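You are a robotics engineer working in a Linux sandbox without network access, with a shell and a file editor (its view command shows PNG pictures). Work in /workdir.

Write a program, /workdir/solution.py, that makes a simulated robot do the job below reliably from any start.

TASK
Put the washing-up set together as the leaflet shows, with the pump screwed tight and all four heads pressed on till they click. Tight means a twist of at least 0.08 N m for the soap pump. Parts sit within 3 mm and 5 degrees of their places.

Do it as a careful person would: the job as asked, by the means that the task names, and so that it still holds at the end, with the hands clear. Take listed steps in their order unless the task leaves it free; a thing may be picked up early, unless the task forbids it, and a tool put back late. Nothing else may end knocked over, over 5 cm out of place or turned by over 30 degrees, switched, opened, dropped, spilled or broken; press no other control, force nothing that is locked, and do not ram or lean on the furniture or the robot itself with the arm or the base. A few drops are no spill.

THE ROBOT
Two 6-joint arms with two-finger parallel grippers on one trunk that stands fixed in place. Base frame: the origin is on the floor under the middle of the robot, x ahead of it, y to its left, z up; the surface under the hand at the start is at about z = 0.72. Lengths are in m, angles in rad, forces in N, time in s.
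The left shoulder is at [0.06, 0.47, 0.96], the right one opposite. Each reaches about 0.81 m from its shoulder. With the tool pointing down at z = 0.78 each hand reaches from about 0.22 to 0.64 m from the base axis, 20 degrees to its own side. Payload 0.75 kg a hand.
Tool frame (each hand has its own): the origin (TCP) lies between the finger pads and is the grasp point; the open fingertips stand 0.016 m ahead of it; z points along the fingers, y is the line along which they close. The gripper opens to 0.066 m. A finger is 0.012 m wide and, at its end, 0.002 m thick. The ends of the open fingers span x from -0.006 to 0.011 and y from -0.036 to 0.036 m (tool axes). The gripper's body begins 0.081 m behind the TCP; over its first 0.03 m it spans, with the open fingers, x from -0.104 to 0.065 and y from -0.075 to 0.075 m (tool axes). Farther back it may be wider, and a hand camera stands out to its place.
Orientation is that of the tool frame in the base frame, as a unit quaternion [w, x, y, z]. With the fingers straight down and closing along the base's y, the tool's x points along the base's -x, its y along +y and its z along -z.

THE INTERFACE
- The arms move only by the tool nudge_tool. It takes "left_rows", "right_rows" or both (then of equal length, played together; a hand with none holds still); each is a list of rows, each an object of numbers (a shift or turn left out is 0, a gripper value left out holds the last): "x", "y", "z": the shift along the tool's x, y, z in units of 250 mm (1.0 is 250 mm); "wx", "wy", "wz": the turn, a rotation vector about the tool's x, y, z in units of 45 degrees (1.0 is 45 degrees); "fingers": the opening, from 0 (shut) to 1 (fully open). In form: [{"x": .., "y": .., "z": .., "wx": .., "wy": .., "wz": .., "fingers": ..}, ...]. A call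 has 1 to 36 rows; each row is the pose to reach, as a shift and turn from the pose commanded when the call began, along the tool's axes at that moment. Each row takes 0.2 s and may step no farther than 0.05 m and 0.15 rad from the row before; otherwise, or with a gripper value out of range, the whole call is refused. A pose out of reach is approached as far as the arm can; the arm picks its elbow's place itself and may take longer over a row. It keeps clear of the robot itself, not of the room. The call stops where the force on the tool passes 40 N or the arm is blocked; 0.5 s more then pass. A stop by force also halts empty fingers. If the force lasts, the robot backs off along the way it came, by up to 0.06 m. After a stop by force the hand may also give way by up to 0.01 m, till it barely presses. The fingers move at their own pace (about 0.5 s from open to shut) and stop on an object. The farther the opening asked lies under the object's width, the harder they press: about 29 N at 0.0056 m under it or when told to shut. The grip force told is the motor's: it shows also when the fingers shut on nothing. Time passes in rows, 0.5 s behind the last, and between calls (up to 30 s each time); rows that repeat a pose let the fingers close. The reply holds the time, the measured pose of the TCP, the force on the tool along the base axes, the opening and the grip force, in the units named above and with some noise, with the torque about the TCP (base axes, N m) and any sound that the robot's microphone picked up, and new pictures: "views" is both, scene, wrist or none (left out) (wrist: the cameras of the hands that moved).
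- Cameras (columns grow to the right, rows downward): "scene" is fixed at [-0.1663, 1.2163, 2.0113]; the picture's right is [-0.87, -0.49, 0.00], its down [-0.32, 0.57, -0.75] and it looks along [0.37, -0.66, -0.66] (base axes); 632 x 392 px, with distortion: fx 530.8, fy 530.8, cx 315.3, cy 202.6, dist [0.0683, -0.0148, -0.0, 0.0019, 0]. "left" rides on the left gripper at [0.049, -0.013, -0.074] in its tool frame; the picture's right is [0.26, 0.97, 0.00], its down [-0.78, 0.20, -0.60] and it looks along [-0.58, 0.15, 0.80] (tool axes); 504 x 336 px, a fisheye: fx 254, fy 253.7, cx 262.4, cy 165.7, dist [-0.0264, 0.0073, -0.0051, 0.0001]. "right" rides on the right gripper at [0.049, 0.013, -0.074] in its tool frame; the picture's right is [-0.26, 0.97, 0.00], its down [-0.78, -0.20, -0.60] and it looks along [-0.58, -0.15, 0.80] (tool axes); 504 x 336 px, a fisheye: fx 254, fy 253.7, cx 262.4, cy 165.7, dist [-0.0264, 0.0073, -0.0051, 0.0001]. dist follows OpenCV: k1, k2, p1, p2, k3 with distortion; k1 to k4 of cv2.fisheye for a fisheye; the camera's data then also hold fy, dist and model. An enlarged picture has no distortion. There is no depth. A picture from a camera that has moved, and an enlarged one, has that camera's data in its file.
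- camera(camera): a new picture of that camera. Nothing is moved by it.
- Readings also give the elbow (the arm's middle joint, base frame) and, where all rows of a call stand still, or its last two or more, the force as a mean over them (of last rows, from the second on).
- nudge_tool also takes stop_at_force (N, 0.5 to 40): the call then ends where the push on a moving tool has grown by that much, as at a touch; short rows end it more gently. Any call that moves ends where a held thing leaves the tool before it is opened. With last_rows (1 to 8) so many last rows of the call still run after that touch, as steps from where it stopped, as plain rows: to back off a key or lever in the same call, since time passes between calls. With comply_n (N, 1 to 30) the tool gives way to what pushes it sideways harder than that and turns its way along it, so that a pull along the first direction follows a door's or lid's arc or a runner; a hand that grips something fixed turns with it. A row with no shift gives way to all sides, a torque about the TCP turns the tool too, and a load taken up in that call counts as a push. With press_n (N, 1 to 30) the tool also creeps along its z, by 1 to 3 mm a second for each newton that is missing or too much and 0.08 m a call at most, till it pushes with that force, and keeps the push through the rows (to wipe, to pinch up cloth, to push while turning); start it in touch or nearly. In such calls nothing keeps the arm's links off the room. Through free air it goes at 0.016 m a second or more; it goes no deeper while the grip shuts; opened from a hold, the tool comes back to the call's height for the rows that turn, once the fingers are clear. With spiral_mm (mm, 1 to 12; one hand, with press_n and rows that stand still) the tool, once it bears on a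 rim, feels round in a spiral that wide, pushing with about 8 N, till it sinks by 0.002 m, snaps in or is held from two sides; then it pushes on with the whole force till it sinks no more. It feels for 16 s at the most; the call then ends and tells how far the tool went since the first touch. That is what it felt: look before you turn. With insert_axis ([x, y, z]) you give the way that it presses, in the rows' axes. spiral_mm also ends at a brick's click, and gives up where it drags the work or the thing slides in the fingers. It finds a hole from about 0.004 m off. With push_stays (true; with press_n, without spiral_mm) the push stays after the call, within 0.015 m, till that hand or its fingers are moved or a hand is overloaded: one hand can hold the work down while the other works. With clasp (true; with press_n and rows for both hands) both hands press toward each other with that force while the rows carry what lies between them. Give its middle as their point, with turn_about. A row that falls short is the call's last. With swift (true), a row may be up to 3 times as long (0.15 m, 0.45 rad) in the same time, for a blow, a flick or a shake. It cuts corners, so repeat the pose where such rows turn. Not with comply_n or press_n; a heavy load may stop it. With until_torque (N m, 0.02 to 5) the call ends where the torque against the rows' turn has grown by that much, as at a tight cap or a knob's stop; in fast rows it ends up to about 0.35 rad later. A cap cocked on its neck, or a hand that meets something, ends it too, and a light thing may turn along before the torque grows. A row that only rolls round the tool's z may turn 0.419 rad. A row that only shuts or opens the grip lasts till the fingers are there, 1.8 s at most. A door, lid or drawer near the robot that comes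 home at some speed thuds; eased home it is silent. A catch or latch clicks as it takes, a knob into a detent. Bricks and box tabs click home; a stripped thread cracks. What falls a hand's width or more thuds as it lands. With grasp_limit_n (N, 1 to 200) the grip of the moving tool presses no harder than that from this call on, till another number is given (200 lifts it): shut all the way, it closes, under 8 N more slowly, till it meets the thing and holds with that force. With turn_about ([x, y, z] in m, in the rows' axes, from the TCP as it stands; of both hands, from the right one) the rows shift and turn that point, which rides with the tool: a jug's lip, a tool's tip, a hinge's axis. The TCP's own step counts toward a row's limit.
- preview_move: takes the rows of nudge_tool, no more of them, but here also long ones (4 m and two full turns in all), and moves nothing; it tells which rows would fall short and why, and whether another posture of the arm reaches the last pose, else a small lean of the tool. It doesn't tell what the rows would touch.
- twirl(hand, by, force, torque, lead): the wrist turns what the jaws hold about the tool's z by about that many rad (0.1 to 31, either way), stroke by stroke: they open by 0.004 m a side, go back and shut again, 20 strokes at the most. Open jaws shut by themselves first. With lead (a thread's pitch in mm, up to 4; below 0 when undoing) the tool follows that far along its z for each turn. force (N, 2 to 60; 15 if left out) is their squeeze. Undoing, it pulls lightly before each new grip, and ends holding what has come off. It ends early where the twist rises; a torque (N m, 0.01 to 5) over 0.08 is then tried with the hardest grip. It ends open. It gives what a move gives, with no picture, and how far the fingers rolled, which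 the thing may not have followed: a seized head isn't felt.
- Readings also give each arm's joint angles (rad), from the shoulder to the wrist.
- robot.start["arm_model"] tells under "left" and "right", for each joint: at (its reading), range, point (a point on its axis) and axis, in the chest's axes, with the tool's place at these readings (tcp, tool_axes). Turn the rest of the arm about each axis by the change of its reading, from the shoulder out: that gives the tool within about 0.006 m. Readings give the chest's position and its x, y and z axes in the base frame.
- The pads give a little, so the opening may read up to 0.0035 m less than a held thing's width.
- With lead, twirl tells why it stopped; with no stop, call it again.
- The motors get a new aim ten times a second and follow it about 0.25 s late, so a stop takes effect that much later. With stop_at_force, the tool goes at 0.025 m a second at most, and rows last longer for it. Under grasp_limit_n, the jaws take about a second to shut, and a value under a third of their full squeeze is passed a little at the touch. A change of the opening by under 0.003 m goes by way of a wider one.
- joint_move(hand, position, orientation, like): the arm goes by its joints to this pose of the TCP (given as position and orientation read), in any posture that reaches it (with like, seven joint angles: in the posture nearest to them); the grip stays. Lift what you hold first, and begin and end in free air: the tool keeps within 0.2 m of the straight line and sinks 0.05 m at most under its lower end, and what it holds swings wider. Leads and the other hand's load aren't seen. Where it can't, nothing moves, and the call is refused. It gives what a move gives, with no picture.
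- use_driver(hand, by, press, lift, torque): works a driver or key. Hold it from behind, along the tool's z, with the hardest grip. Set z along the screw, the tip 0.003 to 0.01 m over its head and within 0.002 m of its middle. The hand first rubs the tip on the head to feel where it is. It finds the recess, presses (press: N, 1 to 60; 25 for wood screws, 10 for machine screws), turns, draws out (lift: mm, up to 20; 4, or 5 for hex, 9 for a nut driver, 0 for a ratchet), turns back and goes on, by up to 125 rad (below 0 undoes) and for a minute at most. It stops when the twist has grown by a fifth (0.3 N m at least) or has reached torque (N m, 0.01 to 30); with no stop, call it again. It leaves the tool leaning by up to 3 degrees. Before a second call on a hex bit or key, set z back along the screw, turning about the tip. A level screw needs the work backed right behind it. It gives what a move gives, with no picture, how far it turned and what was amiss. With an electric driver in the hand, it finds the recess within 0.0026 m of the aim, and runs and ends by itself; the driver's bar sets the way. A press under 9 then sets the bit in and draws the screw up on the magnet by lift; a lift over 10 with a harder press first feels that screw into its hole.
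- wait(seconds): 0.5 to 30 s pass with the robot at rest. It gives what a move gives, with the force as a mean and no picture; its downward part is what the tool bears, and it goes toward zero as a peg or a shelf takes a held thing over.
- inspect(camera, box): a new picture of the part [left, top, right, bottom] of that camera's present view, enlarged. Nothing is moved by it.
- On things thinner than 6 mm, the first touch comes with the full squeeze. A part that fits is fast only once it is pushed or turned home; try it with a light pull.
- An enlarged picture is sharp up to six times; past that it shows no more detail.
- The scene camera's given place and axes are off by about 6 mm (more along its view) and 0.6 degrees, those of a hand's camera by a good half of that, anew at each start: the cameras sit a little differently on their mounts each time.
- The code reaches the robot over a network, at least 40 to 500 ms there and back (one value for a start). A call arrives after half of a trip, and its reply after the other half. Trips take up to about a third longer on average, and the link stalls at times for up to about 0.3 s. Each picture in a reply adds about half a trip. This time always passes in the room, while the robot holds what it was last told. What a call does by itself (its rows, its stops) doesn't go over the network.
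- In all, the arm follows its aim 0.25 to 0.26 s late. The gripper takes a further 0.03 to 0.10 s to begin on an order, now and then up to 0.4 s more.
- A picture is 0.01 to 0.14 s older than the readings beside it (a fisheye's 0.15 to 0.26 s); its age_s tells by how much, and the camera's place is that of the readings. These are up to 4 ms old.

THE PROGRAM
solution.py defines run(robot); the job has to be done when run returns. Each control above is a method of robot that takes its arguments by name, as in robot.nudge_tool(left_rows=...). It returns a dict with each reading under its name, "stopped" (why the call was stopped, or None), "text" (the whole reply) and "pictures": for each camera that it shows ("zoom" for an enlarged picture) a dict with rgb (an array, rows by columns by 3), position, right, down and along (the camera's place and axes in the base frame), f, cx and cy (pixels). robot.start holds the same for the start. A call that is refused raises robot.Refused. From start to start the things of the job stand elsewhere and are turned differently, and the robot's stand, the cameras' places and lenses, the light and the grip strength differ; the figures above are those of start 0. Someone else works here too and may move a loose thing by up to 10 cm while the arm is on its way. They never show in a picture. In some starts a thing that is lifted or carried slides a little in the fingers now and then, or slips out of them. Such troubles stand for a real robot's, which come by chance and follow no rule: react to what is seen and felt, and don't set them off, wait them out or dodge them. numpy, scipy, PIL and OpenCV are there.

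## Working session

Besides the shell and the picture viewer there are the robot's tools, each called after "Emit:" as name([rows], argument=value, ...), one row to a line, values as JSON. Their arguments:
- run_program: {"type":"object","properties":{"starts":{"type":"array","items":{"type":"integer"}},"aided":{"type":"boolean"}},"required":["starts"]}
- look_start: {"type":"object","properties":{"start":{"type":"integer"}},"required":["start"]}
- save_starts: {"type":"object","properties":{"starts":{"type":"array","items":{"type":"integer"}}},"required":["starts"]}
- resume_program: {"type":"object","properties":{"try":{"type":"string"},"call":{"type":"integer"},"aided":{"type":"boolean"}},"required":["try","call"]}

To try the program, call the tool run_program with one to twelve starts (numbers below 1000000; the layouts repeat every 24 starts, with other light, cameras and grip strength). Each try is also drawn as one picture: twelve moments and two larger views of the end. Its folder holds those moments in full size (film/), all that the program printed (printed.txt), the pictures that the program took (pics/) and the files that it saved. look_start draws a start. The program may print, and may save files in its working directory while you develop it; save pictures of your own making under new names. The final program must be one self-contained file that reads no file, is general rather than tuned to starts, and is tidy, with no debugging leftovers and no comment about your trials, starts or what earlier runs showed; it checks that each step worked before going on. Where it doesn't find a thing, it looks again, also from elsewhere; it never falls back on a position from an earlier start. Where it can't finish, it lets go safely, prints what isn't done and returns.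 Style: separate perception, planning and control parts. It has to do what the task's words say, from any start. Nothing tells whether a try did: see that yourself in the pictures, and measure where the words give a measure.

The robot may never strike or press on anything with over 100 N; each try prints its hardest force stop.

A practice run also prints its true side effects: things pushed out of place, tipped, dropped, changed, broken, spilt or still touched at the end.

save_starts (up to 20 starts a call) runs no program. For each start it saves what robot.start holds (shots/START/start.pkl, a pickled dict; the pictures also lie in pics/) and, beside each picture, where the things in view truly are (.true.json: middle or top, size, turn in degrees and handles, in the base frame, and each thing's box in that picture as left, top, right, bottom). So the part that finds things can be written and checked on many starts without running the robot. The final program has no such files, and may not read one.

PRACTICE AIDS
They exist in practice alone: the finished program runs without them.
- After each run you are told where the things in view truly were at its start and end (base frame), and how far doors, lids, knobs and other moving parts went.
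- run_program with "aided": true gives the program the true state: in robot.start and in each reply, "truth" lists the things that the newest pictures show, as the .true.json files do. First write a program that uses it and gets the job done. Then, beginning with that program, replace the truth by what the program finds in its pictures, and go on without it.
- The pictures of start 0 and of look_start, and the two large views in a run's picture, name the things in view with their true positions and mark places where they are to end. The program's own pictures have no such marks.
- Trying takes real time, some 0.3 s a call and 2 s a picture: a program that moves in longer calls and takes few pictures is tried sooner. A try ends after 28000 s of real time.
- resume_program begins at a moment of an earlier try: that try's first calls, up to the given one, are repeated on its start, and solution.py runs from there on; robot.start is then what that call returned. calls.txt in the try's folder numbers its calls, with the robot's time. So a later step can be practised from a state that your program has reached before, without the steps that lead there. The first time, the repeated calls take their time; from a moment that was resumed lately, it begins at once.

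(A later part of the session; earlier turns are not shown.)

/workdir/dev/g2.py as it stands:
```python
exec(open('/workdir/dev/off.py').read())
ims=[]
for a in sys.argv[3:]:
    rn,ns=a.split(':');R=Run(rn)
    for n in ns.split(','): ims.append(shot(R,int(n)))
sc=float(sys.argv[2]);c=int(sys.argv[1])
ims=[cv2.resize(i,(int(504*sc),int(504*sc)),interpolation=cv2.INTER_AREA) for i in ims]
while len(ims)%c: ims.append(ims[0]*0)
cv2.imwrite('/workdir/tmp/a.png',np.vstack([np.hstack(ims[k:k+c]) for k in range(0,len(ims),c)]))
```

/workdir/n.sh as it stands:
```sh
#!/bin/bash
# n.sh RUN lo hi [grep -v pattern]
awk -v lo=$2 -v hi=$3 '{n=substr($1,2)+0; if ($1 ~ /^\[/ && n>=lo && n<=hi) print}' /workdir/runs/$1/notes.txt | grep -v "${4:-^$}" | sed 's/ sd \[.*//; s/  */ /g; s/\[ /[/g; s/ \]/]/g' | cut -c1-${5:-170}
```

```bash
cd /workdir && cat src/f_vision.py src/l_scout.py
```

```text
def camera_pose(picture):
    axes = np.array([picture["right"], picture["down"], picture["along"]]).T
    return pose(Rotation.from_matrix(axes).as_matrix(), picture["position"])


def blur(image, sigma):
    return cv2.GaussianBlur(image, (0, 0), sigma)


def sample(image, pixels, shrunk=1):
    """The values at an array of pixel places, in an image shrunk so many times; zero outside it."""
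    flat = ((pixels.reshape(-1, pixels.shape[-2], 2) + 0.5) / shrunk - 0.5).astype(np.float32)
    values = cv2.remap(image, np.clip(flat, -2, 9999), None, cv2.INTER_LINEAR)
    return values.reshape(pixels.shape[:-1] + image.shape[2:])


def shrink(image, times):
    return image if times == 1 else cv2.resize(image, None, fx=1 / times, fy=1 / times, interpolation=cv2.INTER_AREA)


class View:
    """One enlarged picture, free of distortion, and where it was taken from."""

    CONTRAST = 0.025
    OPPONENTS = np.array([[1 / 3, 1 / 3, 1 / 3], [1.2, -1.2, 0], [0.5, 0.5, -1]], np.float32)
    HUES = np.array([[0.58, 0.23, -0.81], [0.81, -1.39, 0.58], [1 / 3, 1 / 3, 1 / 3]], np.float32)

    def __init__(self, picture, at, hands, side=None, joints=None):
        self.rgb, self.focal = np.asarray(picture["rgb"]), picture["f"]
        self.centre = np.array([picture["cx"], picture["cy"]])
        self.size = np.array(self.rgb.shape[1::-1])
        self.pose, self.hands, self.side, self.joints = at, hands, side, joints
        self._maps = {}

    @property
    def eye(self):
        return self.pose[:3, 3]

    def project(self, points):
        """Pixel places and depths of points in the base frame."""
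        local = (points - self.eye) @ self.pose[:3, :3]
        depth = np.maximum(local[..., 2:], 1e-4)
        return local[..., :2] / depth * self.focal + self.centre, depth

    def pixels_on_table(self, length):
        """About how long a length on the table looks."""
        return length * self.focal * max(-self.pose[2, 2], 0.5) / max(self.eye[2] - TABLE, 0.1)

    def frames(self, points):
        pixels = self.project(points)[0]
        return np.all((pixels > 3) & (pixels < self.size - 4), axis=-1)

    def shows(self, points, blockers):
        """Which points lie in the picture with neither a hand nor a blocker before them."""
        seen = self.frames(points)
        seen[seen] = in_sight(self.eye, points[seen], self.hands + blockers)
        return seen

    @cached_property
    def edges(self):
        """Colour gradients in double-angle form, and their energy, relative to the brightness."""
        image = blur(self.rgb.astype(np.float32), 0.9)
        light = blur(image.mean(axis=2), 6) + 0.25 * image.mean() + 1
        channels = cv2.transform(image, self.OPPONENTS)
        gx, gy = (cv2.Sobel(channels, -1, *order, scale=1 / 8) for order in ((1, 0), (0, 1)))
        xx, yy, xy = (np.einsum("ijk,ijk->ij", a, b) / light ** 2 for a, b in ((gx, gx), (gy, gy), (gx, gy)))
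        return np.dstack([xx - yy, 2 * xy, xx + yy]).astype(np.float32)

    def edges_at(self, pixels, width):
        """Edge directions smeared over so many pixels; a lone edge peaks near one."""
        shrunk = width / 1.5
        if width not in self._maps:
            directions = shrink(self.edges[..., :2] / (self.edges[..., 2:] + self.CONTRAST ** 2), shrunk)
            self._maps[width] = blur(directions, 1.5) * np.float32(np.hypot(1, shrunk))
        return sample(self._maps[width], pixels, shrunk)

    @cached_property
    def looks(self):
        """Warmth, tint, brightness against the surroundings and roughness, at a third of the size."""
        logs = np.log(shrink(self.rgb.astype(np.float32), 3) + 4)
        warmth, tint, light = cv2.split(cv2.transform(logs, self.HUES))
        xx, xy, energy = cv2.split(blur(shrink(self.edges, 3), 1))
        scale = self.pixels_on_table(1 * MM)
        roughness = np.log(max(scale, 1) * np.maximum(energy - np.hypot(xx, xy), 1e-8)) / 2
        return np.dstack([warmth, tint, light - blur(light, 14 * scale), roughness])

    def _density(self, colour):
        mean, deviation = np.array(LOOKS[colour], np.float32)
        return (1 + np.sum(((self.looks - mean) / deviation) ** 2, axis=2) / 8) ** -6 / deviation.prod()

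    def likeness(self, colour):
        """For each pixel the chance that it shows this colour rather than the table or a board."""
        if colour not in self._maps:
            ground = sum(weight * self._density(wood) for wood, weight in GROUND.items() if wood != colour) + 15
            self._maps[colour] = 1 - ground / (ground + self._density(colour))
        return self._maps[colour]

    def uncovered(self, shapes):
        """A map that is one where none of the shapes shows, at a third of the size."""
        mask = np.ones(self.looks.shape[:2], np.float32)
        for shape, at in shapes:
            pixels, depth = self.project(apply(at, shape.corners))
            pixels = pixels[depth[:, 0] > 10 * MM]
            if len(pixels) > 2:
                cv2.fillConvexPoly(mask, cv2.convexHull((pixels / 3).astype(np.int32)), 0)
        return cv2.erode(mask, np.ones((3, 3)))

    def free_memory(self):
        self._maps.clear()
        vars(self).pop("edges", None)


def in_sight(eye, points, blockers):
    """Which points are hidden neither by the robot's own base nor by a blocker."""
    rays = points - eye
    seen = (eye[0] > BASE_FRONT) | ((BASE_FRONT - eye[0]) * rays[:, 2] > (BASE_TOP - eye[2]) * rays[:, 0])
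    for shape, at in blockers:
        back = inverse(at)
        seen[seen] = ~shape.hides(apply(back, eye), apply(back, points[seen]))
    return seen


def colour_agreement(sights, shape, at, shifts=np.zeros((1, 3))):
    """How well the views show a shape's colours at a pose, after each of the shifts."""
    points, normals, colours = (values[::3] for values in shape.spots)
    points, normals = apply(at, points), normals @ at[:3, :3].T
    found = {}
    for view, blockers in sights:
        seen = np.sum(normals * unit(view.eye - points), axis=1) > 0.3
        seen[seen] = view.shows(points[seen], [(shape, at)] + blockers)
        for colour in set(colours[seen]):
            pixels = view.project(points[seen & (colours == colour)] + shifts[:, None])[0]
            found.setdefault(colour, []).append(sample(view.likeness(colour), pixels, 3))
    found = [np.hstack(values) for values in found.values()]
    weights = np.sqrt([values.shape[1] for values in found])
    logs = sum((w * np.log(values.mean(axis=1) + 0.02) for w, values in zip(weights, found)), np.full(len(shifts), -2.0))
    return np.exp(logs / (weights.sum() + 0.5))


def doubled(normals):
    return np.stack([normals[:, 0] ** 2 - normals[:, 1] ** 2, 2 * normals[:, 0] * normals[:, 1]], axis=1)


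class Outline:
    """The edges of a shape that one view shows when the shape is at about a given pose."""

    def __init__(self, view, shape, at, blockers, most=2000):
        self.view = view
        index = shape.edges_facing(apply(inverse(at), view.eye))
        index = index[shape.edge_sharp[index]]
        stride = 1 + len(index) // most
        index = index[::stride]
        self.index = index[view.shows(apply(at, shape.edge_points[index]), [(shape, at)] + blockers)]
        self.points, self.steps = shape.edge_points[self.index], shape.edge_steps[self.index] * stride
        self.put(at)

    def put(self, at):
        """Project the edges at this pose, and work out how their pixels move with it."""
        view, points = self.view, apply(at, self.points)
        self.pixels, depth = view.project(points)
        along = view.project(points + self.steps @ at[:3, :3].T)[0] - self.pixels
        self.lengths, self.normals = norm(along, axis=1), unit(along)[:, ::-1] * [1, -1]
        slide = (view.focal * view.pose[:3, :2].T
                 - (self.pixels - view.centre)[..., None] * view.pose[:3, 2]) / depth[..., None]
        self.flow = np.concatenate([slide, np.cross((points - at[:3, 3])[:, None], slide)], axis=2)
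        self.scale = view.focal / np.median(depth) if len(depth) else 1.0

    def score(self, twists, width, count=120):
        """How well the smeared edges of the picture agree after each of many small twists."""
        share = (np.arange(count) + 0.5) / count * self.lengths.sum()
        some = np.searchsorted(np.cumsum(self.lengths), share)
        pixels = self.pixels[some] + (twists @ self.flow[some].reshape(-1, 6).T).reshape(len(twists), -1, 2)
        found = self.view.edges_at(pixels, width)
        return np.clip(np.einsum("ijk,jk->ij", found, doubled(self.normals[some])), -0.2, 1).mean(axis=1)

    def match(self, reach):
        """For each edge point the way along its normal to an edge of the picture, and a weight."""
        reach = int(max(reach, 0.8 * MM * self.scale))
        offsets = np.arange(-reach - 1, reach + 2.0)
        found = sample(self.view.edges, self.pixels[:, None] + self.normals[:, None] * offsets[:, None])
        strength = np.sqrt(np.maximum(np.einsum("ijk,ik->ij", found[..., :2], doubled(self.normals)), 0))
        before, here, after = strength[:, :-2], strength[:, 1:-1], strength[:, 2:]
        peak = (here > before) & (here >= after)
        way = offsets[1:-1] + np.where(peak, (before - after) / np.minimum(2 * (before - 2 * here + after), -1e-9), 0)
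        weight = peak * here ** 2 / (here ** 2 + View.CONTRAST ** 2) * np.exp(-2 * (way / reach) ** 2)
        best = np.arange(len(way)), weight.argmax(axis=1)
        return way[best], weight[best]


@dataclass
class Fit:
    pose: np.ndarray
    quality: float = 0.0                # the share of the expected edges that the pictures show
    twist: np.ndarray = None            # from the guess to where the pictures alone put it
    information: np.ndarray = None
    surprise: float = 0.0               # squared distance from the guess, in deviations
    length: float = 0.0                 # of the expected edges, in all the views


class Matcher:
    """Fits a shape to one or more views, starting from a guess with a covariance."""

    INDEPENDENT = 14        # an outline counts as no more than this many measurements

    def __init__(self, views, shape, guess, covariance, blockers=()):
        self.views, self.shape, self.blockers = views, shape, list(blockers)
        self.guess, self.covariance = guess, covariance + spread(0.02, 0.01)
        self.stiffness = np.linalg.inv(self.covariance)
        self.random = np.random.default_rng(0)

    def outlines(self, at):
        found = (Outline(view, self.shape, at, self.blockers) for view in self.views)
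        return [outline for outline in found if outline.lengths.sum() > 25]

    def fit(self):
        outlines = self.outlines(self.guess)
        if not outlines:
            return Fit(self.guess)
        fits = [self.refine(moved(self.guess, twist)) for twist in self._search(outlines)]
        return max(fits, key=lambda fit: fit.quality - 0.003 * fit.surprise)

    def _draw(self, covariance, count):
        return self.random.standard_normal((count, 6)) @ np.linalg.cholesky(covariance).T

    def _search(self, outlines):
        """A few distinct promising twists, from a swarm that narrows as the edges sharpen."""
        flow = np.concatenate([outline.flow for outline in outlines]).reshape(-1, 6)
        metric = flow.T @ flow / len(flow)
        unsure = np.sqrt(np.trace(metric @ self.covariance))
        swarm = np.vstack([np.zeros(6), self._draw(2 * self.covariance, 800)])
        for width in [w for w in (12, 6, 6, 3) if w < unsure / 1.5] + [3, 1.5, 1.5]:
            score = np.mean([outline.score(swarm, width) for outline in outlines], axis=0)
            score -= 0.003 * np.sum(swarm @ self.stiffness * swarm, axis=1)
            leaders = self._distinct(swarm[np.argsort(-score)[:200]], metric, width, 12)
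            step = np.linalg.inv(3 * self.stiffness + metric / (0.6 * width) ** 2)
            swarm = np.repeat(leaders, 50, axis=0)
            swarm = np.vstack([leaders, swarm + self._draw(step, len(swarm))])
        return self._distinct(np.vstack([leaders[:1], np.zeros(6), leaders]), metric, 3, 3)

    @staticmethod
    def _distinct(twists, metric, apart, count):
        chosen = []
        while len(twists) and len(chosen) < count:
            chosen.append(twists[0])
            away = twists - twists[0]
            twists = twists[np.sum(away @ metric * away, axis=1) > apart ** 2]
        return np.array(chosen)

    def refine(self, at):
        for reaches in ((7, 5, 5), (4, 3, 3)):
            outlines = self.outlines(at)
            if not outlines:
                return Fit(self.guess)
            for reach in reaches:
                information, pull, quality = self._equations(outlines, at, reach)
                away = twist_between(self.guess, at)
                at = moved(at, np.linalg.solve(information + self.stiffness, pull - self.stiffness @ away))
        twist = away + np.linalg.solve(information + 1e-4 * self.stiffness, pull)
        away = twist_between(self.guess, at)
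        return Fit(at, quality, twist, self._tempered(information, at), away @ self.stiffness @ away,
                   sum(outline.lengths.sum() / outline.scale for outline in outlines))

    def _equations(self, outlines, at, reach):
        information, pull, found, expected = np.zeros((6, 6)), np.zeros(6), 0.0, 0.0
        for outline in outlines:
            outline.put(at)
            way, weight = outline.match(reach)
            weight, length = weight * outline.lengths, outline.lengths.sum()
            found, expected = found + weight.sum(), expected + length
            variance = 0.4 ** 2 + (0.15 * MM * outline.scale) ** 2
            weight *= min(1 / 20, self.INDEPENDENT / length) / variance
            rows = np.einsum("ij,ijk->ik", outline.normals, outline.flow)
            information += rows.T @ (rows * weight[:, None])
            pull += rows.T @ (weight * way)
        return information, pull, found / expected

    def _tempered(self, information, at):
        """Apparent size tells little about distance, as the model's size is a little off."""
        sight = apply(at, self.shape.middle) - self.views[0].eye
        along = np.r_[sight * 0.3 * MM / self.shape.radius, np.zeros(3)]
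        return np.linalg.solve(np.eye(6) + information @ np.outer(along, along), information)


# ======================================================================================
# Control: looking, grasping and fitting
# ======================================================================================

class Scout:
    """Moves the cameras about, to find things and to measure where they are."""

    CALIBRATION_VIEWS = ((0, 15, 0, 0.3), (40, 45, 0, 0.26), (0, 20, 75, 0.24),       # heading, pitch, roll, distance
                         (0, 55, 0, 0.25), (0, 20, -75, 0.24), (-40, 45, 0, 0.26))

    def __init__(self, world, eyes, motion):
        self.world, self.eyes, self.motion = world, eyes, motion

    def take_stock(self):
        """Find the stand, learn the arms' errors from it, and then find all the rest."""
        world, views = self.world, self.survey()
        at, score = max((Finder(world, [view for view in views if view.side == side]).find(STAND, most_views=1)
                         for side in ARMS), key=lambda found: found[1])
        if score < Finder.LIKELY:
            raise Trouble("the stand was not found")
        world.put(STAND, pose(rot_z(yaw_of(at)), (*at[:2, 3], TABLE)), spread((25, 25, 0.1), (0.02, 0.02, 5)))
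        self.motion.park(*ARMS)
        for side in ARMS:
            self._calibrate(side)
        for view in views:
            self.eyes.revise(view)
        finder, doubtful = Finder(world, views), []
        for board in (WALNUT, BEECH):
            world.put(board, finder.find_board(board)[0], spread(3, 1))
        for part in LOOSE:
            at, score = finder.find(part)
            if score > Finder.POSSIBLE:
                world.put(part, at, spread(4, 4))
            if score < Finder.LIKELY:
                doubtful.append(part)
        return doubtful

    def survey(self):
        views = []
        for goals in zip(survey_poses(self.world, "left"), survey_poses(self.world, "right")[::-1]):
            self.motion.travel(dict(zip(ARMS, goals)), FULL_OPENING)
            views += [self.eyes.shoot(side, Eyes.WIDE) for side in ARMS]
        return views

    def _calibrate(self, side):
        world, seen = self.world, 0
        for k, (heading, pitch, roll, distance) in enumerate(self.CALIBRATION_VIEWS):
            points = apply(world.pose(STAND), STAND.spots[0][::20])
            wanted = sight_line(heading_from(side, points.mean(axis=0)) + heading * DEG, pitch * DEG)
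            tool = plan_view(world, Relief(world, lowest=CRUISING - 25 * MM), side, points, [], distance,
                             lambda sights, rolls: -3 * angle_between(sights, wanted) - np.abs(rolls - roll * DEG))
            if self._go(side, tool):
                if k < 2:
                    self.eyes.look_at_fingers(side)
                seen += self.eyes.look(side, STAND)[0]
        self.motion.park(side)
        if seen < 3:
            raise Trouble(f"the {side} camera does not make out the stand")

    def circle(self, side, points, distance, pitch, ignoring, other_tools=()):
        """Move a camera to see the points from one direction after another."""
        world, target, earlier = self.world, points.mean(axis=0), []
        outward = heading_from(side, target)
        first = np.sign(wrap(outward - heading_from(side, world.tool(side)[:3, 3]))) or 1
        blockers = world.shapes(ignoring) + ARMS[OTHER[side]].hand_shapes(world.tool(OTHER[side]), world.openings[OTHER[side]])
        for turn in (50, -50, 0, 90):
            wanted = sight_line(outward + first * turn * DEG, pitch)

            def liking(sights, rolls):
                apart = sum(np.minimum(angle_between(sights, sight), 1.1) for sight in earlier)
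                return apart - 0.8 * angle_between(sights, wanted) - 0.1 * np.abs(rolls)

            tool = plan_view(world, Relief(world), side, points, blockers, distance, liking, other_tools)
            if self._go(side, tool):
                earlier.append(target - world.belief.pose(ARMS[side].camera)[:3, 3])
                yield

    def _go(self, side, tool):
        """Bring a camera to a viewpoint, if there is one and a way to it."""
        if tool is None:
            return False
        try:
            self.motion.travel({side: tool}, FULL_OPENING)
        except NoWay:
            return False
        return True

    def free_side(self, place):
        """The empty hand that is nearest to a place; an idle other hand gets out of its way."""
        side = min(set(ARMS) - set(self.world.held), key=lambda s: norm((place - ARMS[s].shoulder)[:2]))
        if not self.world.held:
            self.motion.park(OTHER[side])
        return side

    def locate(self, part):
        """Measure from close by how a part lies; search for it if it is not where it was."""
        world = self.world
        last = world.pose(part) if part.name in world.belief.nodes else None
        if part in world.known and self._measure(part, [Finder]):
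            return
        finders = [Finder, TumbleFinder] if part in LOOSE else [Finder]
        for near in [None] if last is None else [apply(last, part.mark), None]:
            world.known.discard(part)
            at, score = self._find(part, finders, self._views_about(part, near), near, 0.2)
            if score > Finder.POSSIBLE:
                world.put(part, at, spread(4, 4))
                if self._measure(part, finders):
                    return
        if last is not None:
            world.put(part, last, spread(4, 4))
        world.known.discard(part)
        raise Trouble(f"the {part.name} was not found")

    def _find(self, part, finders, views, near, reach):
        best = None, 0.0
        for finder in finders:
            if best[1] < Finder.LIKELY:
                best = max(best, finder(self.world, views).find(part, near, reach), key=lambda found: found[1])
        return best

    def _measure(self, part, finders):
        world, eyes = self.world, self.eyes
        points, side = apply(world.pose(part), part.spots[0][::16]), self.free_side(world.middle(part))
        stops = self.circle(side, points, 0.14 + 1.3 * part.shape.radius, 35 * DEG, [part])
        views = [eyes.shoot(side, eyes.box_around(side, points, 30 * MM)) for _ in itertools.islice(stops, 2)]
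        at, score = self._find(part, finders, views, apply(world.pose(part), part.mark), 40 * MM)
        if score < Finder.POSSIBLE:
            return False
        if part is STAND:
            world.put(STAND, pose(rot_z(yaw_of(at)), (*at[:2, 3], TABLE)), spread((4, 4, 0.1), (0.02, 0.02, 2)))
        else:
            world.put(part, inverse(views[-1].pose) @ at, spread(1.5, 2), "picture")
            world.belief.attach(part.name, None)
        return eyes.track(views[-1], part) + score > part.clarity + 0.45

    def _views_about(self, part, near):
        """Wide views of the surroundings of a place, or of the whole table if there is none."""
        if near is not None:
            side, points = self.free_side(near), circle_about((*near[:2], TABLE + 20 * MM), 0.08)
            return [self.eyes.shoot(side, Eyes.WIDE) for _ in self.circle(side, points, 0.33, 25 * DEG, [part])]
        if self.world.held:
            return []
        self.motion.park(*ARMS)
        return self.survey()

    def joint_of(self, seat):
        """Points on a part and on what it goes on, about where the two meet."""
        world = self.world
        mouth = apply(world.seated_pose(seat), UP * seat.ledges[0] * MM)
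        points = np.vstack([apply(world.pose(part), part.spots[0][::8]) for part in (seat.on, seat.part)])
        return points[norm(points - mouth, axis=1) < 90 * MM]

    def watch(self, side, seat, other_tools=()):
        """Measure a part against what it goes on, from two directions; tells how often each was seen."""
        points, seen = self.joint_of(seat), np.zeros(2, int)
        for _ in self.circle(side, points, 0.22, 55 * DEG, [seat.on, seat.part], other_tools):
            seen += self.eyes.look(side, seat.on, seat.part, focus=points)
            if seen.min() == 2:
                break
        return seen

    def check(self, seat):
        """Have a free hand look at a part in its seat; tells how often it was seen."""
        self.world.belief.loosen(seat.part.name, 0.2 * self.world.jump(seat.part))
        return self.watch(self.free_side(self.world.middle(seat.part)), seat)[1]
```

```bash
cd /workdir && python dev/g2.py 3 1 036_start35:549,551,564 && cat src/g_world.py
```

```text
class World:
    """Where the arms truly are and where the things are, as far as it has been seen."""

    SLACK = spread(0.3, 0.08)
    SHAKE = spread(0.08, 0.03)
    LINK_ERRORS = (spread(3, (0.4, 0.4, 1.1)), spread(0.4, (0.12, 0.6, 0.12)), spread(0.4, (0.12, 0.7, 0.12)),
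                   spread(0.4, (0.12, 0.12, 3)), spread(0.3, (0.12, 2, 0.12)), spread(0.7, (0.12, 0.12, 3)))

    def __init__(self, start):
        self.belief = Belief()
        self.known = set()
        self.readings, self.joints, self.openings, self.held = {}, {}, {}, {}
        for side, arm in ARMS.items():
            parent = None
            for k, error in enumerate(self.LINK_ERRORS):
                self.belief.place(f"{side} link {k}", parent, np.eye(4) if k else shift(*arm.shoulder), error)
                parent = f"{side} link {k}"
            self.belief.place(arm.tool, parent, np.eye(4), self.SLACK)
            self.belief.place(arm.camera, arm.tool, arm.mount, spread((3.5, 3, 4.5), 0.35))
        self.read(start)

    def read(self, reply):
        for side in ARMS:
            w, x, y, z = reply[f"{side}_orientation"]
            self.set_reading(side, pose(Rotation.from_quat([x, y, z, w]).as_matrix(), reply[f"{side}_position"]))
            self.openings[side] = reply[f"{side}_gripper_width"]

    def set_reading(self, side, reading):
        arm = ARMS[side]
        joints = arm.solve(reading)
        way = norm(joints - self.joints.get(side, joints))
        self.readings[side], self.joints[side] = reading, joints
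        for k, step in enumerate(arm.steps(joints)):
            self.belief.nodes[f"{side} link {k}"].onward = step
        self.belief.fade(arm.tool, np.exp(-way / 0.5), self.SLACK)

    def tool(self, side):
        return self.belief.pose(ARMS[side].tool)

    def mount(self, side):
        return self.belief.nodes[ARMS[side].camera].local

    def tool_at(self, side, joints):
        """Where the tool truly is at these joint readings."""
        tool = np.eye(4)
        for k, step in enumerate(ARMS[side].steps(joints)):
            tool = tool @ self.belief.nodes[f"{side} link {k}"].local @ step
        return tool @ self.belief.nodes[ARMS[side].tool].local

    def joints_for(self, side, tool):
        """What the joints read when the tool truly has this pose."""
        arm, reading = ARMS[side], tool
        for _ in range(3):
            joints = arm.solve(reading)
            reading = arm.forward(joints) @ inverse(self.tool_at(side, joints)) @ tool
        return arm.solve(reading)

    def pose(self, part):
        return self.belief.pose(part.name)

    def middle(self, part):
        return apply(self.pose(part), part.shape.middle)

    def table_middle(self):
        """Midway between the boards; until they are seen, the walls are taken to be near."""
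        if {BEECH, WALNUT} <= self.known:
            return (self.pose(BEECH) + self.pose(WALNUT))[:2, 3] / 2
        return np.array([0.55, 0.0])

    def on_table(self, points, margin=0.0):
        """Whether points are over the open table top."""
        x, y = np.moveaxis(points[..., :2] - self.table_middle(), -1, 0)
        by_leaflet = (x > LEAFLET_FOOT + 8 * MM - margin) & (np.abs(y) < LEAFLET_HALF_WIDTH + margin)
        return ((points[..., 0] > BASE_FRONT + margin) & (x < TABLE_BACK - margin)
                & (np.abs(y) < TABLE_HALF_WIDTH - margin) & ~by_leaflet)

    def floor(self, points):
        """The height of the table, a board or the stand's slab under points."""
        height = np.full(points.shape[:-1], TABLE)
        for slab in self.known & set(THICKNESSES):
            height += THICKNESSES[slab] * (slab.distance_beside(self.pose(slab), points) == 0)
        return height

    def gap(self, part, at):
        """How far a part at this pose floats over the table, a board or what stands on the stand."""
        points = apply(at, part.spots[0])
        gap = (points[:, 2] - self.floor(points)).min()
        if gap > 8 * MM:
            props = [apply(self.pose(prop), prop.spots[0]) for prop in {STAND, *self.riders(STAND)} - {part}]
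            gap = min(gap, 6 * MM + cKDTree(np.vstack(props)).query(points, distance_upper_bound=gap)[0].min())
        return gap

    def is_perched(self, part):
        """Whether a round part lies so near a board's edge that a jolt would send it rolling."""
        at = self.pose(part)
        return (not part.fold and abs(at[2, 2]) < 0.7 and apply(at, part.telling_points)[:, 2].min() > TABLE + 3 * MM
                and np.ptp(self.floor(circle_about(apply(at, part.mark), 20 * MM))) > 0)

    def seated_pose(self, seat):
        """Where the part is to be; one that sits on the round pump faces as the holder does."""
        below = self.pose(seat.on)
        if seat.on is PUMP:
            below = pose(rot_between(UP, below[:3, 2]) @ rot_z(yaw_of(self.pose(HOLDER))), below[:3, 3])
        return below @ pose(rot_z(seat.turn * DEG), np.array(seat.place) * MM)

    def misfit(self, seat):
        """How far a part's middle is from its place, and by what angle it is turned from it."""
        at = self.pose(seat.part)
        goal = seat.part.nearest_like(self.seated_pose(seat), at)
        return norm(apply(goal, seat.part.shape.middle) - self.middle(seat.part)), norm(twist_between(at, goal)[3:])

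    def put(self, part, local, covariance, parent=None):
        self.belief.place(part.name, parent, local, covariance)
        self.known.add(part)

    def settle(self, seat, height=0.0):
        """A part that is let go in its seat stands upright there; only a loose one can be off the middle."""
        local, loose = inverse(self.pose(seat.on)) @ self.pose(seat.part), seat.joint == "loose"
        place = np.array(seat.place) * MM + UP * height
        if loose:
            place[:2] = local[:2, 3]
        play = 1.5 if loose else 0.3
        self.put(seat.part, pose(rot_between(local[:3, 2], UP) @ local[:3, :3], place),
                 spread((play, play, 0.3 if loose else 1.2), (0.4, 0.4, 2.5)), seat.on.name)

    def relabel(self, part, at):
        """Take the part to have another of the poses that look the same."""
        node = self.belief.nodes[part.name]
        node.local = node.local @ inverse(self.pose(part)) @ at

    def in_seat(self, seat):
        return seat.part in self.known and self.belief.nodes[seat.part.name].parent == seat.on.name

    def forget(self, part):
        """The part is no longer where it was; its old place is kept as a hint for the search."""
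        self.belief.attach(part.name, None)
        self.known.discard(part)

    def jump(self, part):
        """How a part may have moved unseen: slid between the fingertips, or been nudged where it stands."""
        side = self.holder_of(part)
        if part is STAND:
            return spread((2, 2, 0.05), (0.02, 0.02, 2))
        if self.belief.nodes[part.name].parent == HOLDER.name:
            return spread((2, 2, 0.7), (0.3, 0.3, 4))
        if side is None:
            return spread(2, 3)
        pinch = self.tool(side) @ shift(*PINCH_POINT)
        into = carry_twist(pinch[:3, 3], self.pose(part)[:3, 3]) @ both(pinch[:3, :3])
        return into @ spread((2.5, 0.6, 2.5), (2, 5, 2)) @ into.T

    def riders(self, part):
        """All that has been fitted onto a part."""
        first = [other for other in THINGS if other in self.known and self.belief.nodes[other.name].parent == part.name]
        return first + [rider for other in first for rider in self.riders(other)]

    def holder_of(self, part):
        return next((side for side, held in self.held.items() if held is part), None)

    def shapes(self, without=()):
        return [(part.shape, self.pose(part)) for part in THINGS if part in self.known and part not in without]

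    def hands(self):
        return [item for side, arm in ARMS.items() for item in arm.hand_shapes(self.tool(side), self.openings[side])]


class Eyes:
    """Takes pictures with the hands' cameras and brings the world's poses in line with them."""

    WIDE = (140, 0, 385, 245)
    FINGERTIPS = (130, 60, 395, 280)

    def __init__(self, robot, world):
        self.robot, self.world = robot, world
        self.lenses = {side: robot.start["pictures"][side] for side in ARMS}
        self.offsets = {side: [] for side in ARMS}

    def shoot(self, side, box):
        picture = self.robot.inspect(camera=side, box=[int(edge) for edge in box])["pictures"]["zoom"]
        world, arm = self.world, ARMS[side]
        reading = camera_pose(picture) @ inverse(arm.mount)
        self.offsets[side].append(world.readings[side][:3, 3] - reading[:3, 3])
        world.set_reading(side, shift(*np.median(self.offsets[side], axis=0)) @ reading)
        world.belief.place("picture", arm.camera, np.eye(4), world.SHAKE)
        return View(picture, world.belief.pose("picture"), world.hands(), side, world.joints[side])

    def revise(self, view):
        """Bring the pose of an earlier view in line with what is known about the arm by now."""
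        tool = self.world.tool_at(view.side, view.joints)
        view.pose, view.hands = tool @ self.world.mount(view.side), ARMS[view.side].hand_shapes(tool, FULL_OPENING)

    def box_around(self, side, points, margin):
        """The part of the fisheye's picture that holds the points, with a margin in metres."""
        lens = self.lenses[side]
        local = apply(inverse(self.world.belief.pose(ARMS[side].camera)), points)
        pixels = unit(local[:, :2]) * angle_between(local, UP)[:, None] * lens["f"] + [lens["cx"], lens["cy"]]
        low, high = pixels.min(axis=0), pixels.max(axis=0)
        half = np.clip((high - low).max() / 2 + margin / norm(local, axis=1).mean() * lens["f"], 55, 150)
        centre = np.clip((low + high) / 2, half, np.array(lens["rgb"].shape[1::-1]) - 1 - half)
        return np.r_[centre - half, centre + half]

    def follow(self, view, name, shape, blockers, clarity, jump=None):
        """Match a shape in the newest view; a good match corrects the belief.

        A jump is the covariance of a move that it may have made; that is believed if it fits clearly better.
        """
        belief, taken = self.world.belief, np.zeros((6, 6))
        guess, doubt = belief.pose(name), belief.doubt(name, "picture")
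        fit = Matcher([view], shape, guess, doubt, blockers).fit()
        for times, unless in () if jump is None else ((1, 0.9), (9, clarity + 0.15)):
            if fit.quality < unless:
                other = Matcher([view], shape, guess, doubt + times * jump, blockers).fit()
                colours = [colour_agreement([(view, blockers)], shape, found.pose)[0] for found in (fit, other)]
                flattery = np.interp(other.length / shape.radius, (1, 4), (0.25, 0.08))
                if other.quality > fit.quality + flattery and colours[1] > 0.85 * colours[0]:
                    fit, taken = other, times * jump
        if fit.quality >= clarity:
            belief.loosen(name, taken)
            belief.measure(name, "picture", fit.twist, fit.information)
            view.pose, view.hands = belief.pose("picture"), self.world.hands()
        return fit

    def track(self, view, part, jump=None):
        return self.follow(view, part.name, part.shape, self.world.shapes([part]), part.clarity, jump).quality

    def look_at_fingers(self, side):
        view = self.shoot(side, self.FINGERTIPS)
        view.hands = []
        self.follow(view, ARMS[side].tool, OPEN_FINGERTIPS, [], 0.5)

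    def look(self, side, *parts, focus=None):
        """Take a picture of the parts and say of each whether it was about where it was expected."""
        world = self.world
        if focus is None:
            focus = np.vstack([apply(world.pose(part), part.shape.corners) for part in parts])
        doubt = max(np.trace(world.belief.doubt(part.name, ARMS[side].camera)[:3, :3]) for part in parts)
        view = self.shoot(side, self.box_around(side, focus, 10 * MM + 1.5 * np.sqrt(doubt)))
        return [self.track(view, part, world.jump(part)) >= part.clarity or self._bristles_show(view, part) for part in parts]

    def is_hidden(self, side, part):
        """Whether other things stand between a hand's camera and the part at its fingertips."""
        world = self.world
        points = apply(world.pose(part), part.spots[0][::4])
        nearest = points[np.argsort(norm(points - apply(world.tool(side), PINCH_POINT), axis=1))[:len(points) // 4]]
        return in_sight(world.belief.pose(ARMS[side].camera)[:3, 3], nearest, world.shapes([part])).mean() < 0.35

    def _bristles_show(self, view, part):
        """Seen from its bristles a brush has hardly a sharp edge, and is known by its looks alone."""
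        at, blockers = self.world.pose(part), self.world.shapes([part])
        outline = Outline(view, part.shape, at, blockers)
        return ("bristle" in part.telling_colours and outline.lengths.sum() < 30 * MM * outline.scale
                and colour_agreement([(view, blockers)], part.shape, at)[0] > 0.1)
```

View /workdir/tmp/a.png

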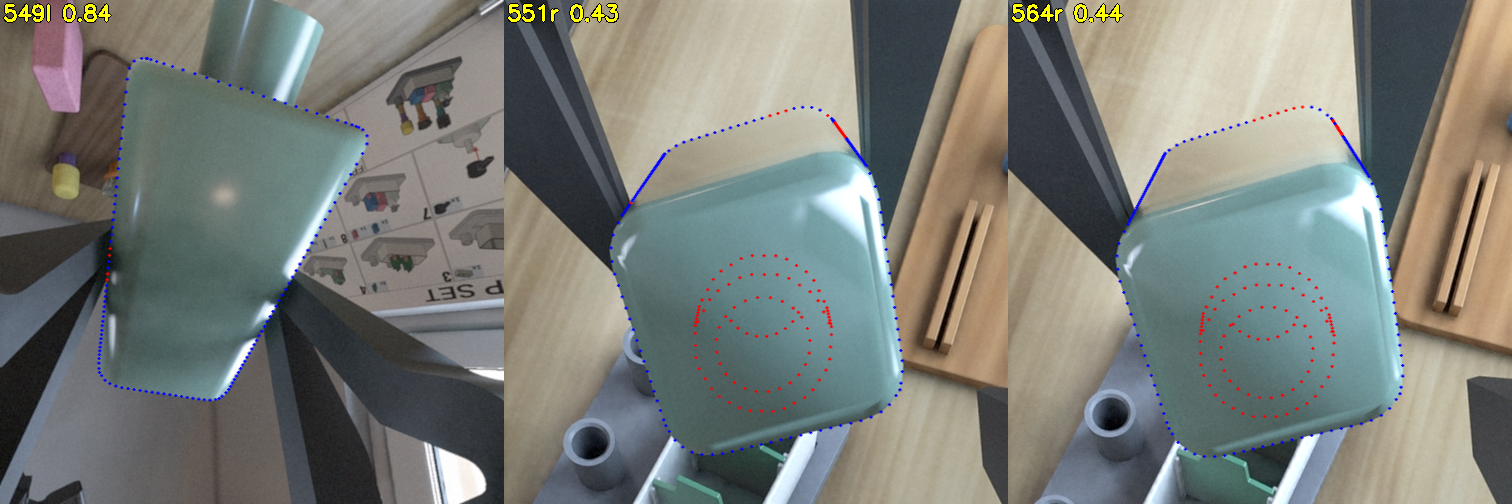

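```bash
cd /workdir && grep -n "dispenser" runs/036_start35/notes.txt | head -12 | cut -c1-170; ./n.sh 036_start35 520 536 "line" 170; cat src/h_finding.py; cat dev/h8.py
```

```text
21:[65] FIND dispenser 22 0.66 [371 335 743] tilt 91 yaw -78 true-err [-2.  1. -1.] tilt 90 yaw 12.0
522:[528] STATE dispenser cpu 181 real 1046
523:[533] FIND dispenser 2 0.66 [286 316 743] tilt 90 yaw 102 true-err [10.  0. -1.] tilt 90 yaw 12.0
524:[533]   see l dispenser q 0.79 sur 0.17 d [ 0.06  0.41  0.2  -0.46 -0.03 -0.3 ] sd [1.5 1.5 1.5 2.  2.  2. ]
525:[533] PLAN dispenser exact 2.0 l p[ 0  0 45] a90 t1
526:[535]   see l dispenser q 0.77 sur 5.39 d [-0.39 -1.06  0.11  0.29 -0.5   0.48] sd [0.6 0.9 0.8 1.2 0.5 0.4]
534:[541]   see l dispenser q 0.87 sur 0.19 d [-0.11  0.03  0.33  0.19  0.02 -0.08] sd [0.7 0.7 0.8 1.3 1.  1. ]
538:[545]   see l dispenser q 0.88 sur 0.53 d [ 0.09 -0.22  0.59 -0.03  0.03  0.19] sd [0.8 0.6 1.5 0.8 1.6 0.7]
539:[546]   see l dispenser q 0.89 sur 0.05 d [-0.04 -0.02  0.07 -0.03 -0.04 -0.01] sd [0.4 0.3 0.8 0.7 0.7 0.3]
540:[547]   see l dispenser q 0.89 sur 0.03 d [-0.02 -0.02  0.06 -0.03  0.    0.  ] sd [0.2 0.2 0.4 0.6 0.2 0.1]
542:[549]   see l dispenser q 0.84 sur 1.01 d [-0.31  0.22  0.32  0.16  0.09  0.27] sd [0.4 0.5 0.6 0.7 0.6 0.4]
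543:[551]   see r dispenser q 0.43 sur 1.53 d [ 0.94  0.31  0.22  0.13 -0.14  0.07] sd [0.9 0.8 0.8 0.3 0.4 0.4]
[520] see r divider 2 q 0.77 sur 1.31 d [-0.2 -0.37 -0.33 -0.35 -0.01 -0.1]
[521] see l holder q 0.68 sur 1.55 d [-0.18 -0.11 -0.25 0.03 -0.02 -0.09]
[521] see l divider 2 q 0.73 sur 6.86 d [-0.51 0.15 -0.74 0.07 0.79 -0.31]
[524] lower to 0.3 h 0.41 lat [0.32 0.88 -0.01]
[525] grip right 11.0 -> 11.1 0.1
[527] see l holder q 0.73 sur 1.35 d [-0.07 0.17 0.26 -0.01 0.01 -0.09]
[527] see l divider 2 q 0.79 sur 0.6 d [0.39 0.28 -0.19 -0.11 -0.04 -1.08]
[528] see r holder q 0.58 sur 1.32 d [0. -0.19 0.08 0.01 -0.1 -0.12]
[528] see r divider 2 q 0.77 sur 4.7 d [0.43 0.18 0. 0.54 -0.04 0.4]
[528] FITTED divider 2 [-0.6 -0.5 -0.1] [-0. -0.4 -0.2]
[528] STATE dispenser cpu 181 real 1046
[533] FIND dispenser 2 0.66 [286 316 743] tilt 90 yaw 102 true-err [10. 0. -1.] tilt 90 yaw 12.0
[533] see l dispenser q 0.79 sur 0.17 d [0.06 0.41 0.2 -0.46 -0.03 -0.3]
[533] PLAN dispenser exact 2.0 l p[0 0 45] a90 t1
[535] see l dispenser q 0.77 sur 5.39 d [-0.39 -1.06 0.11 0.29 -0.5 0.48]


def in_the_way(eye, target, radius, shapes):
    """Those shapes that may hide something within the radius of the target."""
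    near = []
    for shape, at in shapes:
        middle = apply(at, shape.middle) - eye
        along = np.clip(middle @ unit(target - eye), 0, norm(target - eye))
        if norm(middle - along * unit(target - eye)) < radius + shape.radius:
            near.append((shape, at))
    return near


class Finder:
    """Searches views for a part whose place is unknown: first by colour, then by shape."""

    CELL = 6 * MM
    SPOTS, GUESSES = 5, 3               # how many places are tried, and how many poses at each
    ON_STAND = 0.5                      # how much a place over the stand counts
    APART = (1, 1, 0)                   # the axes along which it keeps away from other parts
    SURE, LIKELY, POSSIBLE = 0.55, 0.42, 0.28
    BY_CHANCE = 0.35                    # the share of its edges that a wrong pose finds
    FLAT = spread((3, 3, 1), (0.4, 0.4, 6))
    LEANING = spread(3, 6)
    UNCALIBRATED = spread((8, 8, 4), (1, 1, 2))

    def __init__(self, world, views):
        self.world, self.views = world, views

    def find(self, part, near=None, reach=0.15, most_views=4):
        """The best pose for the part and its score; the pose that it was last seen in takes part."""
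        others, best = self.world.shapes([part, *self.world.riders(part)]), (None, 0.0)
        if part in self.world.known:
            sights = self._sights(part, self.world.middle(part), others)[:most_views]
            best = max(best, *self._fits(part, self.world.pose(part), sights), key=lambda found: found[1])
        for spot in self._spots(part, near, reach):
            sights = self._sights(part, spot, others)[:most_views]
            for guess in self._guesses(part, spot, sights[:3]) if sights else ():
                best = max(best, *self._fits(part, guess, sights), key=lambda found: found[1])
            if best[1] > self.SURE:
                break
        if part.look_alikes and best[1] > self.POSSIBLE / 2:
            sights = self._sights(part, apply(best[0], part.mark), others)[:most_views]
            best = max(self._fits(part, self._best_look_alike(part, best[0], sights), sights), key=lambda found: found[1])
        self._free_memory()
        return best

    def _spots(self, part, near, reach):
        """Places at which the views agree on the part's colours, the best first."""
        world, grid = self.world, self._grid(self.CELL)
        grids = np.stack([grid + UP * height for height in self._heights(part)])
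        covers = world.shapes([part, *world.riders(part), STAND, BEECH, WALNUT])
        size = part.mark_size
        votes, voters = np.zeros((2,) + grids.shape[:-1], np.float32)
        for view in self.views:
            sigma = np.clip(view.pixels_on_table(0.65 * size) / 3, 1, 12)
            mask = view.uncovered(view.hands) * (0.25 + 0.75 * view.uncovered(covers))
            likeness = np.max([view.likeness(colour) for colour in part.telling_colours], axis=0)
            share, weight = blur(likeness * mask, sigma), blur(mask, sigma)
            found = sample(np.dstack([np.sqrt(share * weight), weight]), view.project(grids)[0], 3)
            votes, voters = votes + found[..., 0], voters + found[..., 1]
        evidence = votes / (voters + 0.5) * world.on_table(grid)
        if STAND in world.known and part is not STAND:
            evidence[:, STAND.distance_beside(world.pose(STAND), grid) < 3 * MM] *= self.ON_STAND
        for other in world.known & set(LOOSE) - {part, *world.riders(part), *world.held.values()}:
            evidence *= norm((grids - apply(world.pose(other), other.mark)) * self.APART, axis=-1) > 0.55 * other.shape.radius
        if near is not None:
            evidence *= norm((grid - near)[..., :2], axis=-1) < reach
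        for _ in range(self.SPOTS):
            best = np.unravel_index(evidence.argmax(), evidence.shape)
            if evidence[best] > 0.12:
                yield grids[best]
            evidence *= norm((grid - grids[best])[..., :2], axis=-1) > 1.5 * size + 12 * MM

    def _heights(self, part):
        return {round(apply(part.resting(rest, 0, UP), part.mark)[2] / 0.015) * 0.015 + 4 * MM for rest in part.rests}

    def _sights(self, part, spot, others):
        """The views that show a spot, the best first, each with what may be in its way."""
        probes = np.vstack([spot, circle_about(spot, 0.7 * part.shape.radius)])
        rated = []
        for view in self.views:
            if view.frames(probes).any():
                blockers = in_the_way(view.eye, spot, 1.5 * part.shape.radius, others)
                share = view.shows(probes, blockers).mean()
                if share > 0.3:
                    rated.append((share - norm(view.eye - spot), view, blockers))
        return [(view, blockers) for _, view, blockers in sorted(rated, key=lambda item: -item[0])]

    def _guesses(self, part, spot, sights):
        """The poses about a spot that suit the views best."""
        step, rated, chosen = 1.2 * MM + 0.035 * part.shape.radius, [], []
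        twists = self._shifts(int(max(5, 1.4 * part.mark_size / step))) * step
        for at, rarity in self._attitudes(part, spot, int(np.clip(np.ceil(part.shape.radius * 5 / step), 24, 36))):
            score = 0.6 * colour_agreement(sights, part.shape, at, twists[:, :3])
            for view, blockers in sights:
                outline = Outline(view, part.shape, at, blockers, 150)
                if len(outline.index) > 5:
                    width = min((3, 6, 12), key=lambda w: abs(np.log(w / (step * outline.scale))))
                    score += outline.score(twists, width, 50) / len(sights)
            rated.append((score.max() - rarity, moved(at, twists[score.argmax()])))
        rated.sort(key=lambda item: -item[0])
        for score, at in rated[:100]:
            if score > 0.8 * rated[0][0] and all(norm(twist_between(at, other)[3:]) > 25 * DEG for other in chosen):
                chosen.append(at)
        return [self._bedded(part, at, spot, sights) for at in chosen[:self.GUESSES]]

    def _shifts(self, span):
        return np.mgrid[-span:span + 1, -span:span + 1].reshape(2, -1).T @ np.eye(2, 6)

    def _attitudes(self, part, spot, turns):
        """The poses that the part can have at a spot, each with how rare it is."""
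        for rank, rest in enumerate(part.rests):
            fold = part.fold if rest[0] in (0, 180) else 1
            for yaw in np.linspace(0, 2 * np.pi / max(fold, 1), turns // fold if fold else 1, endpoint=False):
                yield part.resting(rest, yaw, spot, self._floor(part, spot)), 0.02 * rank

    def _bedded(self, part, at, spot, sights):
        return shift(z=self._floor(part, apply(at, part.mark)) - self._floor(part, spot)) @ at

    def _floor(self, part, spot):
        return self.world.floor(spot) if part in LOOSE else TABLE

    def _match(self, part, guess, covariance, sights):
        blockers = list({id(shape): (shape, at) for _, near in sights for shape, at in near}.values())
        blockers += [(rider.shape, guess @ inverse(self.world.pose(part)) @ self.world.pose(rider))
                     for rider in self.world.riders(part)]
        about = carry_twist(apply(guess, part.mark), guess[:3, 3])
        return Matcher([view for view, _ in sights], part.shape, guess, about @ covariance @ about.T, blockers).fit()

    def _fits(self, part, guess, sights):
        """The guess fitted to the views, lying flat and free to lean, with scores; freedom flatters a short outline."""
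        for covariance in (self.FLAT, self.LEANING) if part in LOOSE else (self.UNCALIBRATED,):
            fit = self._match(part, guess, covariance, sights)
            flattery = np.interp(fit.length / part.shape.radius, (1, 4), (0.3, 0.1)) * (covariance is self.LEANING)
            colours = 0.3 + 0.7 * np.sqrt(colour_agreement(sights, part.shape, fit.pose)[0])
            yield fit.pose, (1 - flattery) * fit.quality * colours * self._plausibility(part, fit.pose)

    def _best_look_alike(self, part, at, sights):
        """Of the poses with the same outer outline, the one that accounts for the most edges."""
        fits = (self._match(part, part.turned_over(at, *turn), self.LEANING, sights) for turn in part.look_alikes)
        return max(fits, key=lambda fit: (fit.quality - self.BY_CHANCE) * fit.length).pose

    def _plausibility(self, part, at):
        """A loose part rests on the table or on other things, and does not share its place with one."""
        world, middle = self.world, apply(at, part.shape.middle)
        if part not in LOOSE or SEATS[part].on in world.riders(STAND) and norm(
                apply(world.seated_pose(SEATS[part]), part.shape.middle) - middle) < 15 * MM:
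            return 1.0
        alone = all(norm(world.middle(other) - middle) > 15 * MM for other in world.known & set(LOOSE) - {part})
        return alone * world.on_table(apply(at, part.mark), -5 * MM) / (1 + (world.gap(part, at) / 0.02) ** 2)

    def find_board(self, board):
        """The boards lie square to the table and are redder than it."""
        grid = self._grid(self.CELL / 2) + UP * (TABLE + BOARD_THICKNESS)
        total = sum(sample(np.dstack([view.looks[..., 1].clip(-0.1, 0.05), np.ones_like(view.looks[..., 1])])
                           * view.uncovered(view.hands + self.world.shapes())[..., None], view.project(grid)[0], 3)
                    for view in self.views)
        size = np.ptp(board.shape.corners, axis=0)[1::-1]
        inner, edge, outer = (cv2.boxFilter(total, -1, tuple(((size + more) / self.CELL).astype(int) * 2 + 1),
                                            normalize=False) for more in (-0.03, 0, 0.03))
        inside, outside = (band[..., 0] / (band[..., 1] + 1) for band in (edge - inner, outer - edge))
        contrast = (inside - outside) * self.world.on_table(grid, 0.03) * ((edge - inner)[..., 1] > 1500)
        best = None, 0.0
        for _ in range(3):
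            spot = grid[np.unravel_index(contrast.argmax(), contrast.shape)]
            contrast *= norm(grid - spot, axis=-1) > 0.1
            sights = self._sights(board, spot, [])[:5]
            best = max(best, *self._fits(board, shift(*spot[:2], TABLE), sights), key=lambda found: found[1])
            self._free_memory()
        return best

    def _free_memory(self):
        for view in self.views:
            view.free_memory()

    @staticmethod
    def _grid(cell):
        return np.moveaxis(np.mgrid[0.15:0.95:cell, -0.7:0.7:cell, 0:1][..., 0], 0, -1)


class TumbleFinder(Finder):
    """Searches for a part that has fallen, and may have come to rest on other things in any attitude."""

    SPOTS, GUESSES = 2, 10
    ON_STAND = 1.0
    APART = (1, 1, 1)

    def _heights(self, part):
        return TABLE + np.arange(15, 140, 12) * MM

    def _shifts(self, span):
        return np.random.default_rng(0).normal(0, 0.4 * span, (400, 3)) @ np.eye(3, 6)

    def _attitudes(self, part, spot, turns):
        for tilt in np.arange(10, 100 if part.reversible or part.look_alikes else 180, 20) * DEG:
            for yaw in np.linspace(0, 2 * np.pi, int(18 * np.sin(tilt)) + 1, endpoint=False):
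                for spin in np.arange(0, 360 / (part.fold or 18), 22.5) * DEG:
                    yield pose(rot_z(yaw) @ rot_x(tilt) @ rot_z(spin), spot) @ shift(*-part.mark), 0.0

    def _bedded(self, part, at, spot, sights):
        return self._match(part, at, 3 * self.LEANING, sights).pose

    def _plausibility(self, part, at):
        return 0.85 * super()._plausibility(part, at)
# replay FIND entries: RUN n [tumble]
import sys; sys.path.insert(0,'/workdir/dev')
from off import *
def world_at(R,e):
    w=World(R.calls[0][2])
    for name,P in e[5]:
        if name in PART: w.put(PART[name],P.astype(float),spread(1,1))
    for seat in LEAFLET:
        if seat.part in w.known and seat.on in w.known and w.misfit(seat)[0]<10*MM: w.belief.attach(seat.part.name,seat.on.name)
    return w
def terr(R,n,part,P):
    if P is None: return ''
    l=R.truth(n)[TRUE_NAMES[part.name]]; c=apply(P,part.shape.middle); t=min(l,key=lambda t:norm(c-t['centre']))
    return f"err {((c-t['centre'])/MM).round()} tilt {angle_between(P[:3,2],UP)/DEG:.0f}/{t.get('tilt')}"
if __name__=='__main__':
  R=Run(sys.argv[1]); ims=[]
  for n in map(int,sys.argv[2].split(',')):
    e=[e for e in R.L if e[0]=='find' and e[1]==n][-1]; part=PART[e[2]]; w=world_at(R,e); w.known.discard(part)
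    views=[View(R.pic(k),P,un(h)) for k,P,h in e[4]]
    for F in (Finder,TumbleFinder):
        t=time.time(); at,sc=F(w,views).find(part); print(n,part.name,len(views),F.__name__,round(sc,2),terr(R,n,part,at),f'{time.time()-t:.0f}s')
    if at is not None: ims+=[draw(v,[(part.shape,at)],str(n),0.7,b) for v,b in Finder(w,views)._sights(part,apply(at,part.mark),w.shapes())[:3]]
  cv2.imwrite('/workdir/tmp/a.png',np.vstack([np.hstack((ims[i:i+3]+[ims[0]*0]*2)[:3]) for i in range(0,len(ims),3)]))
```

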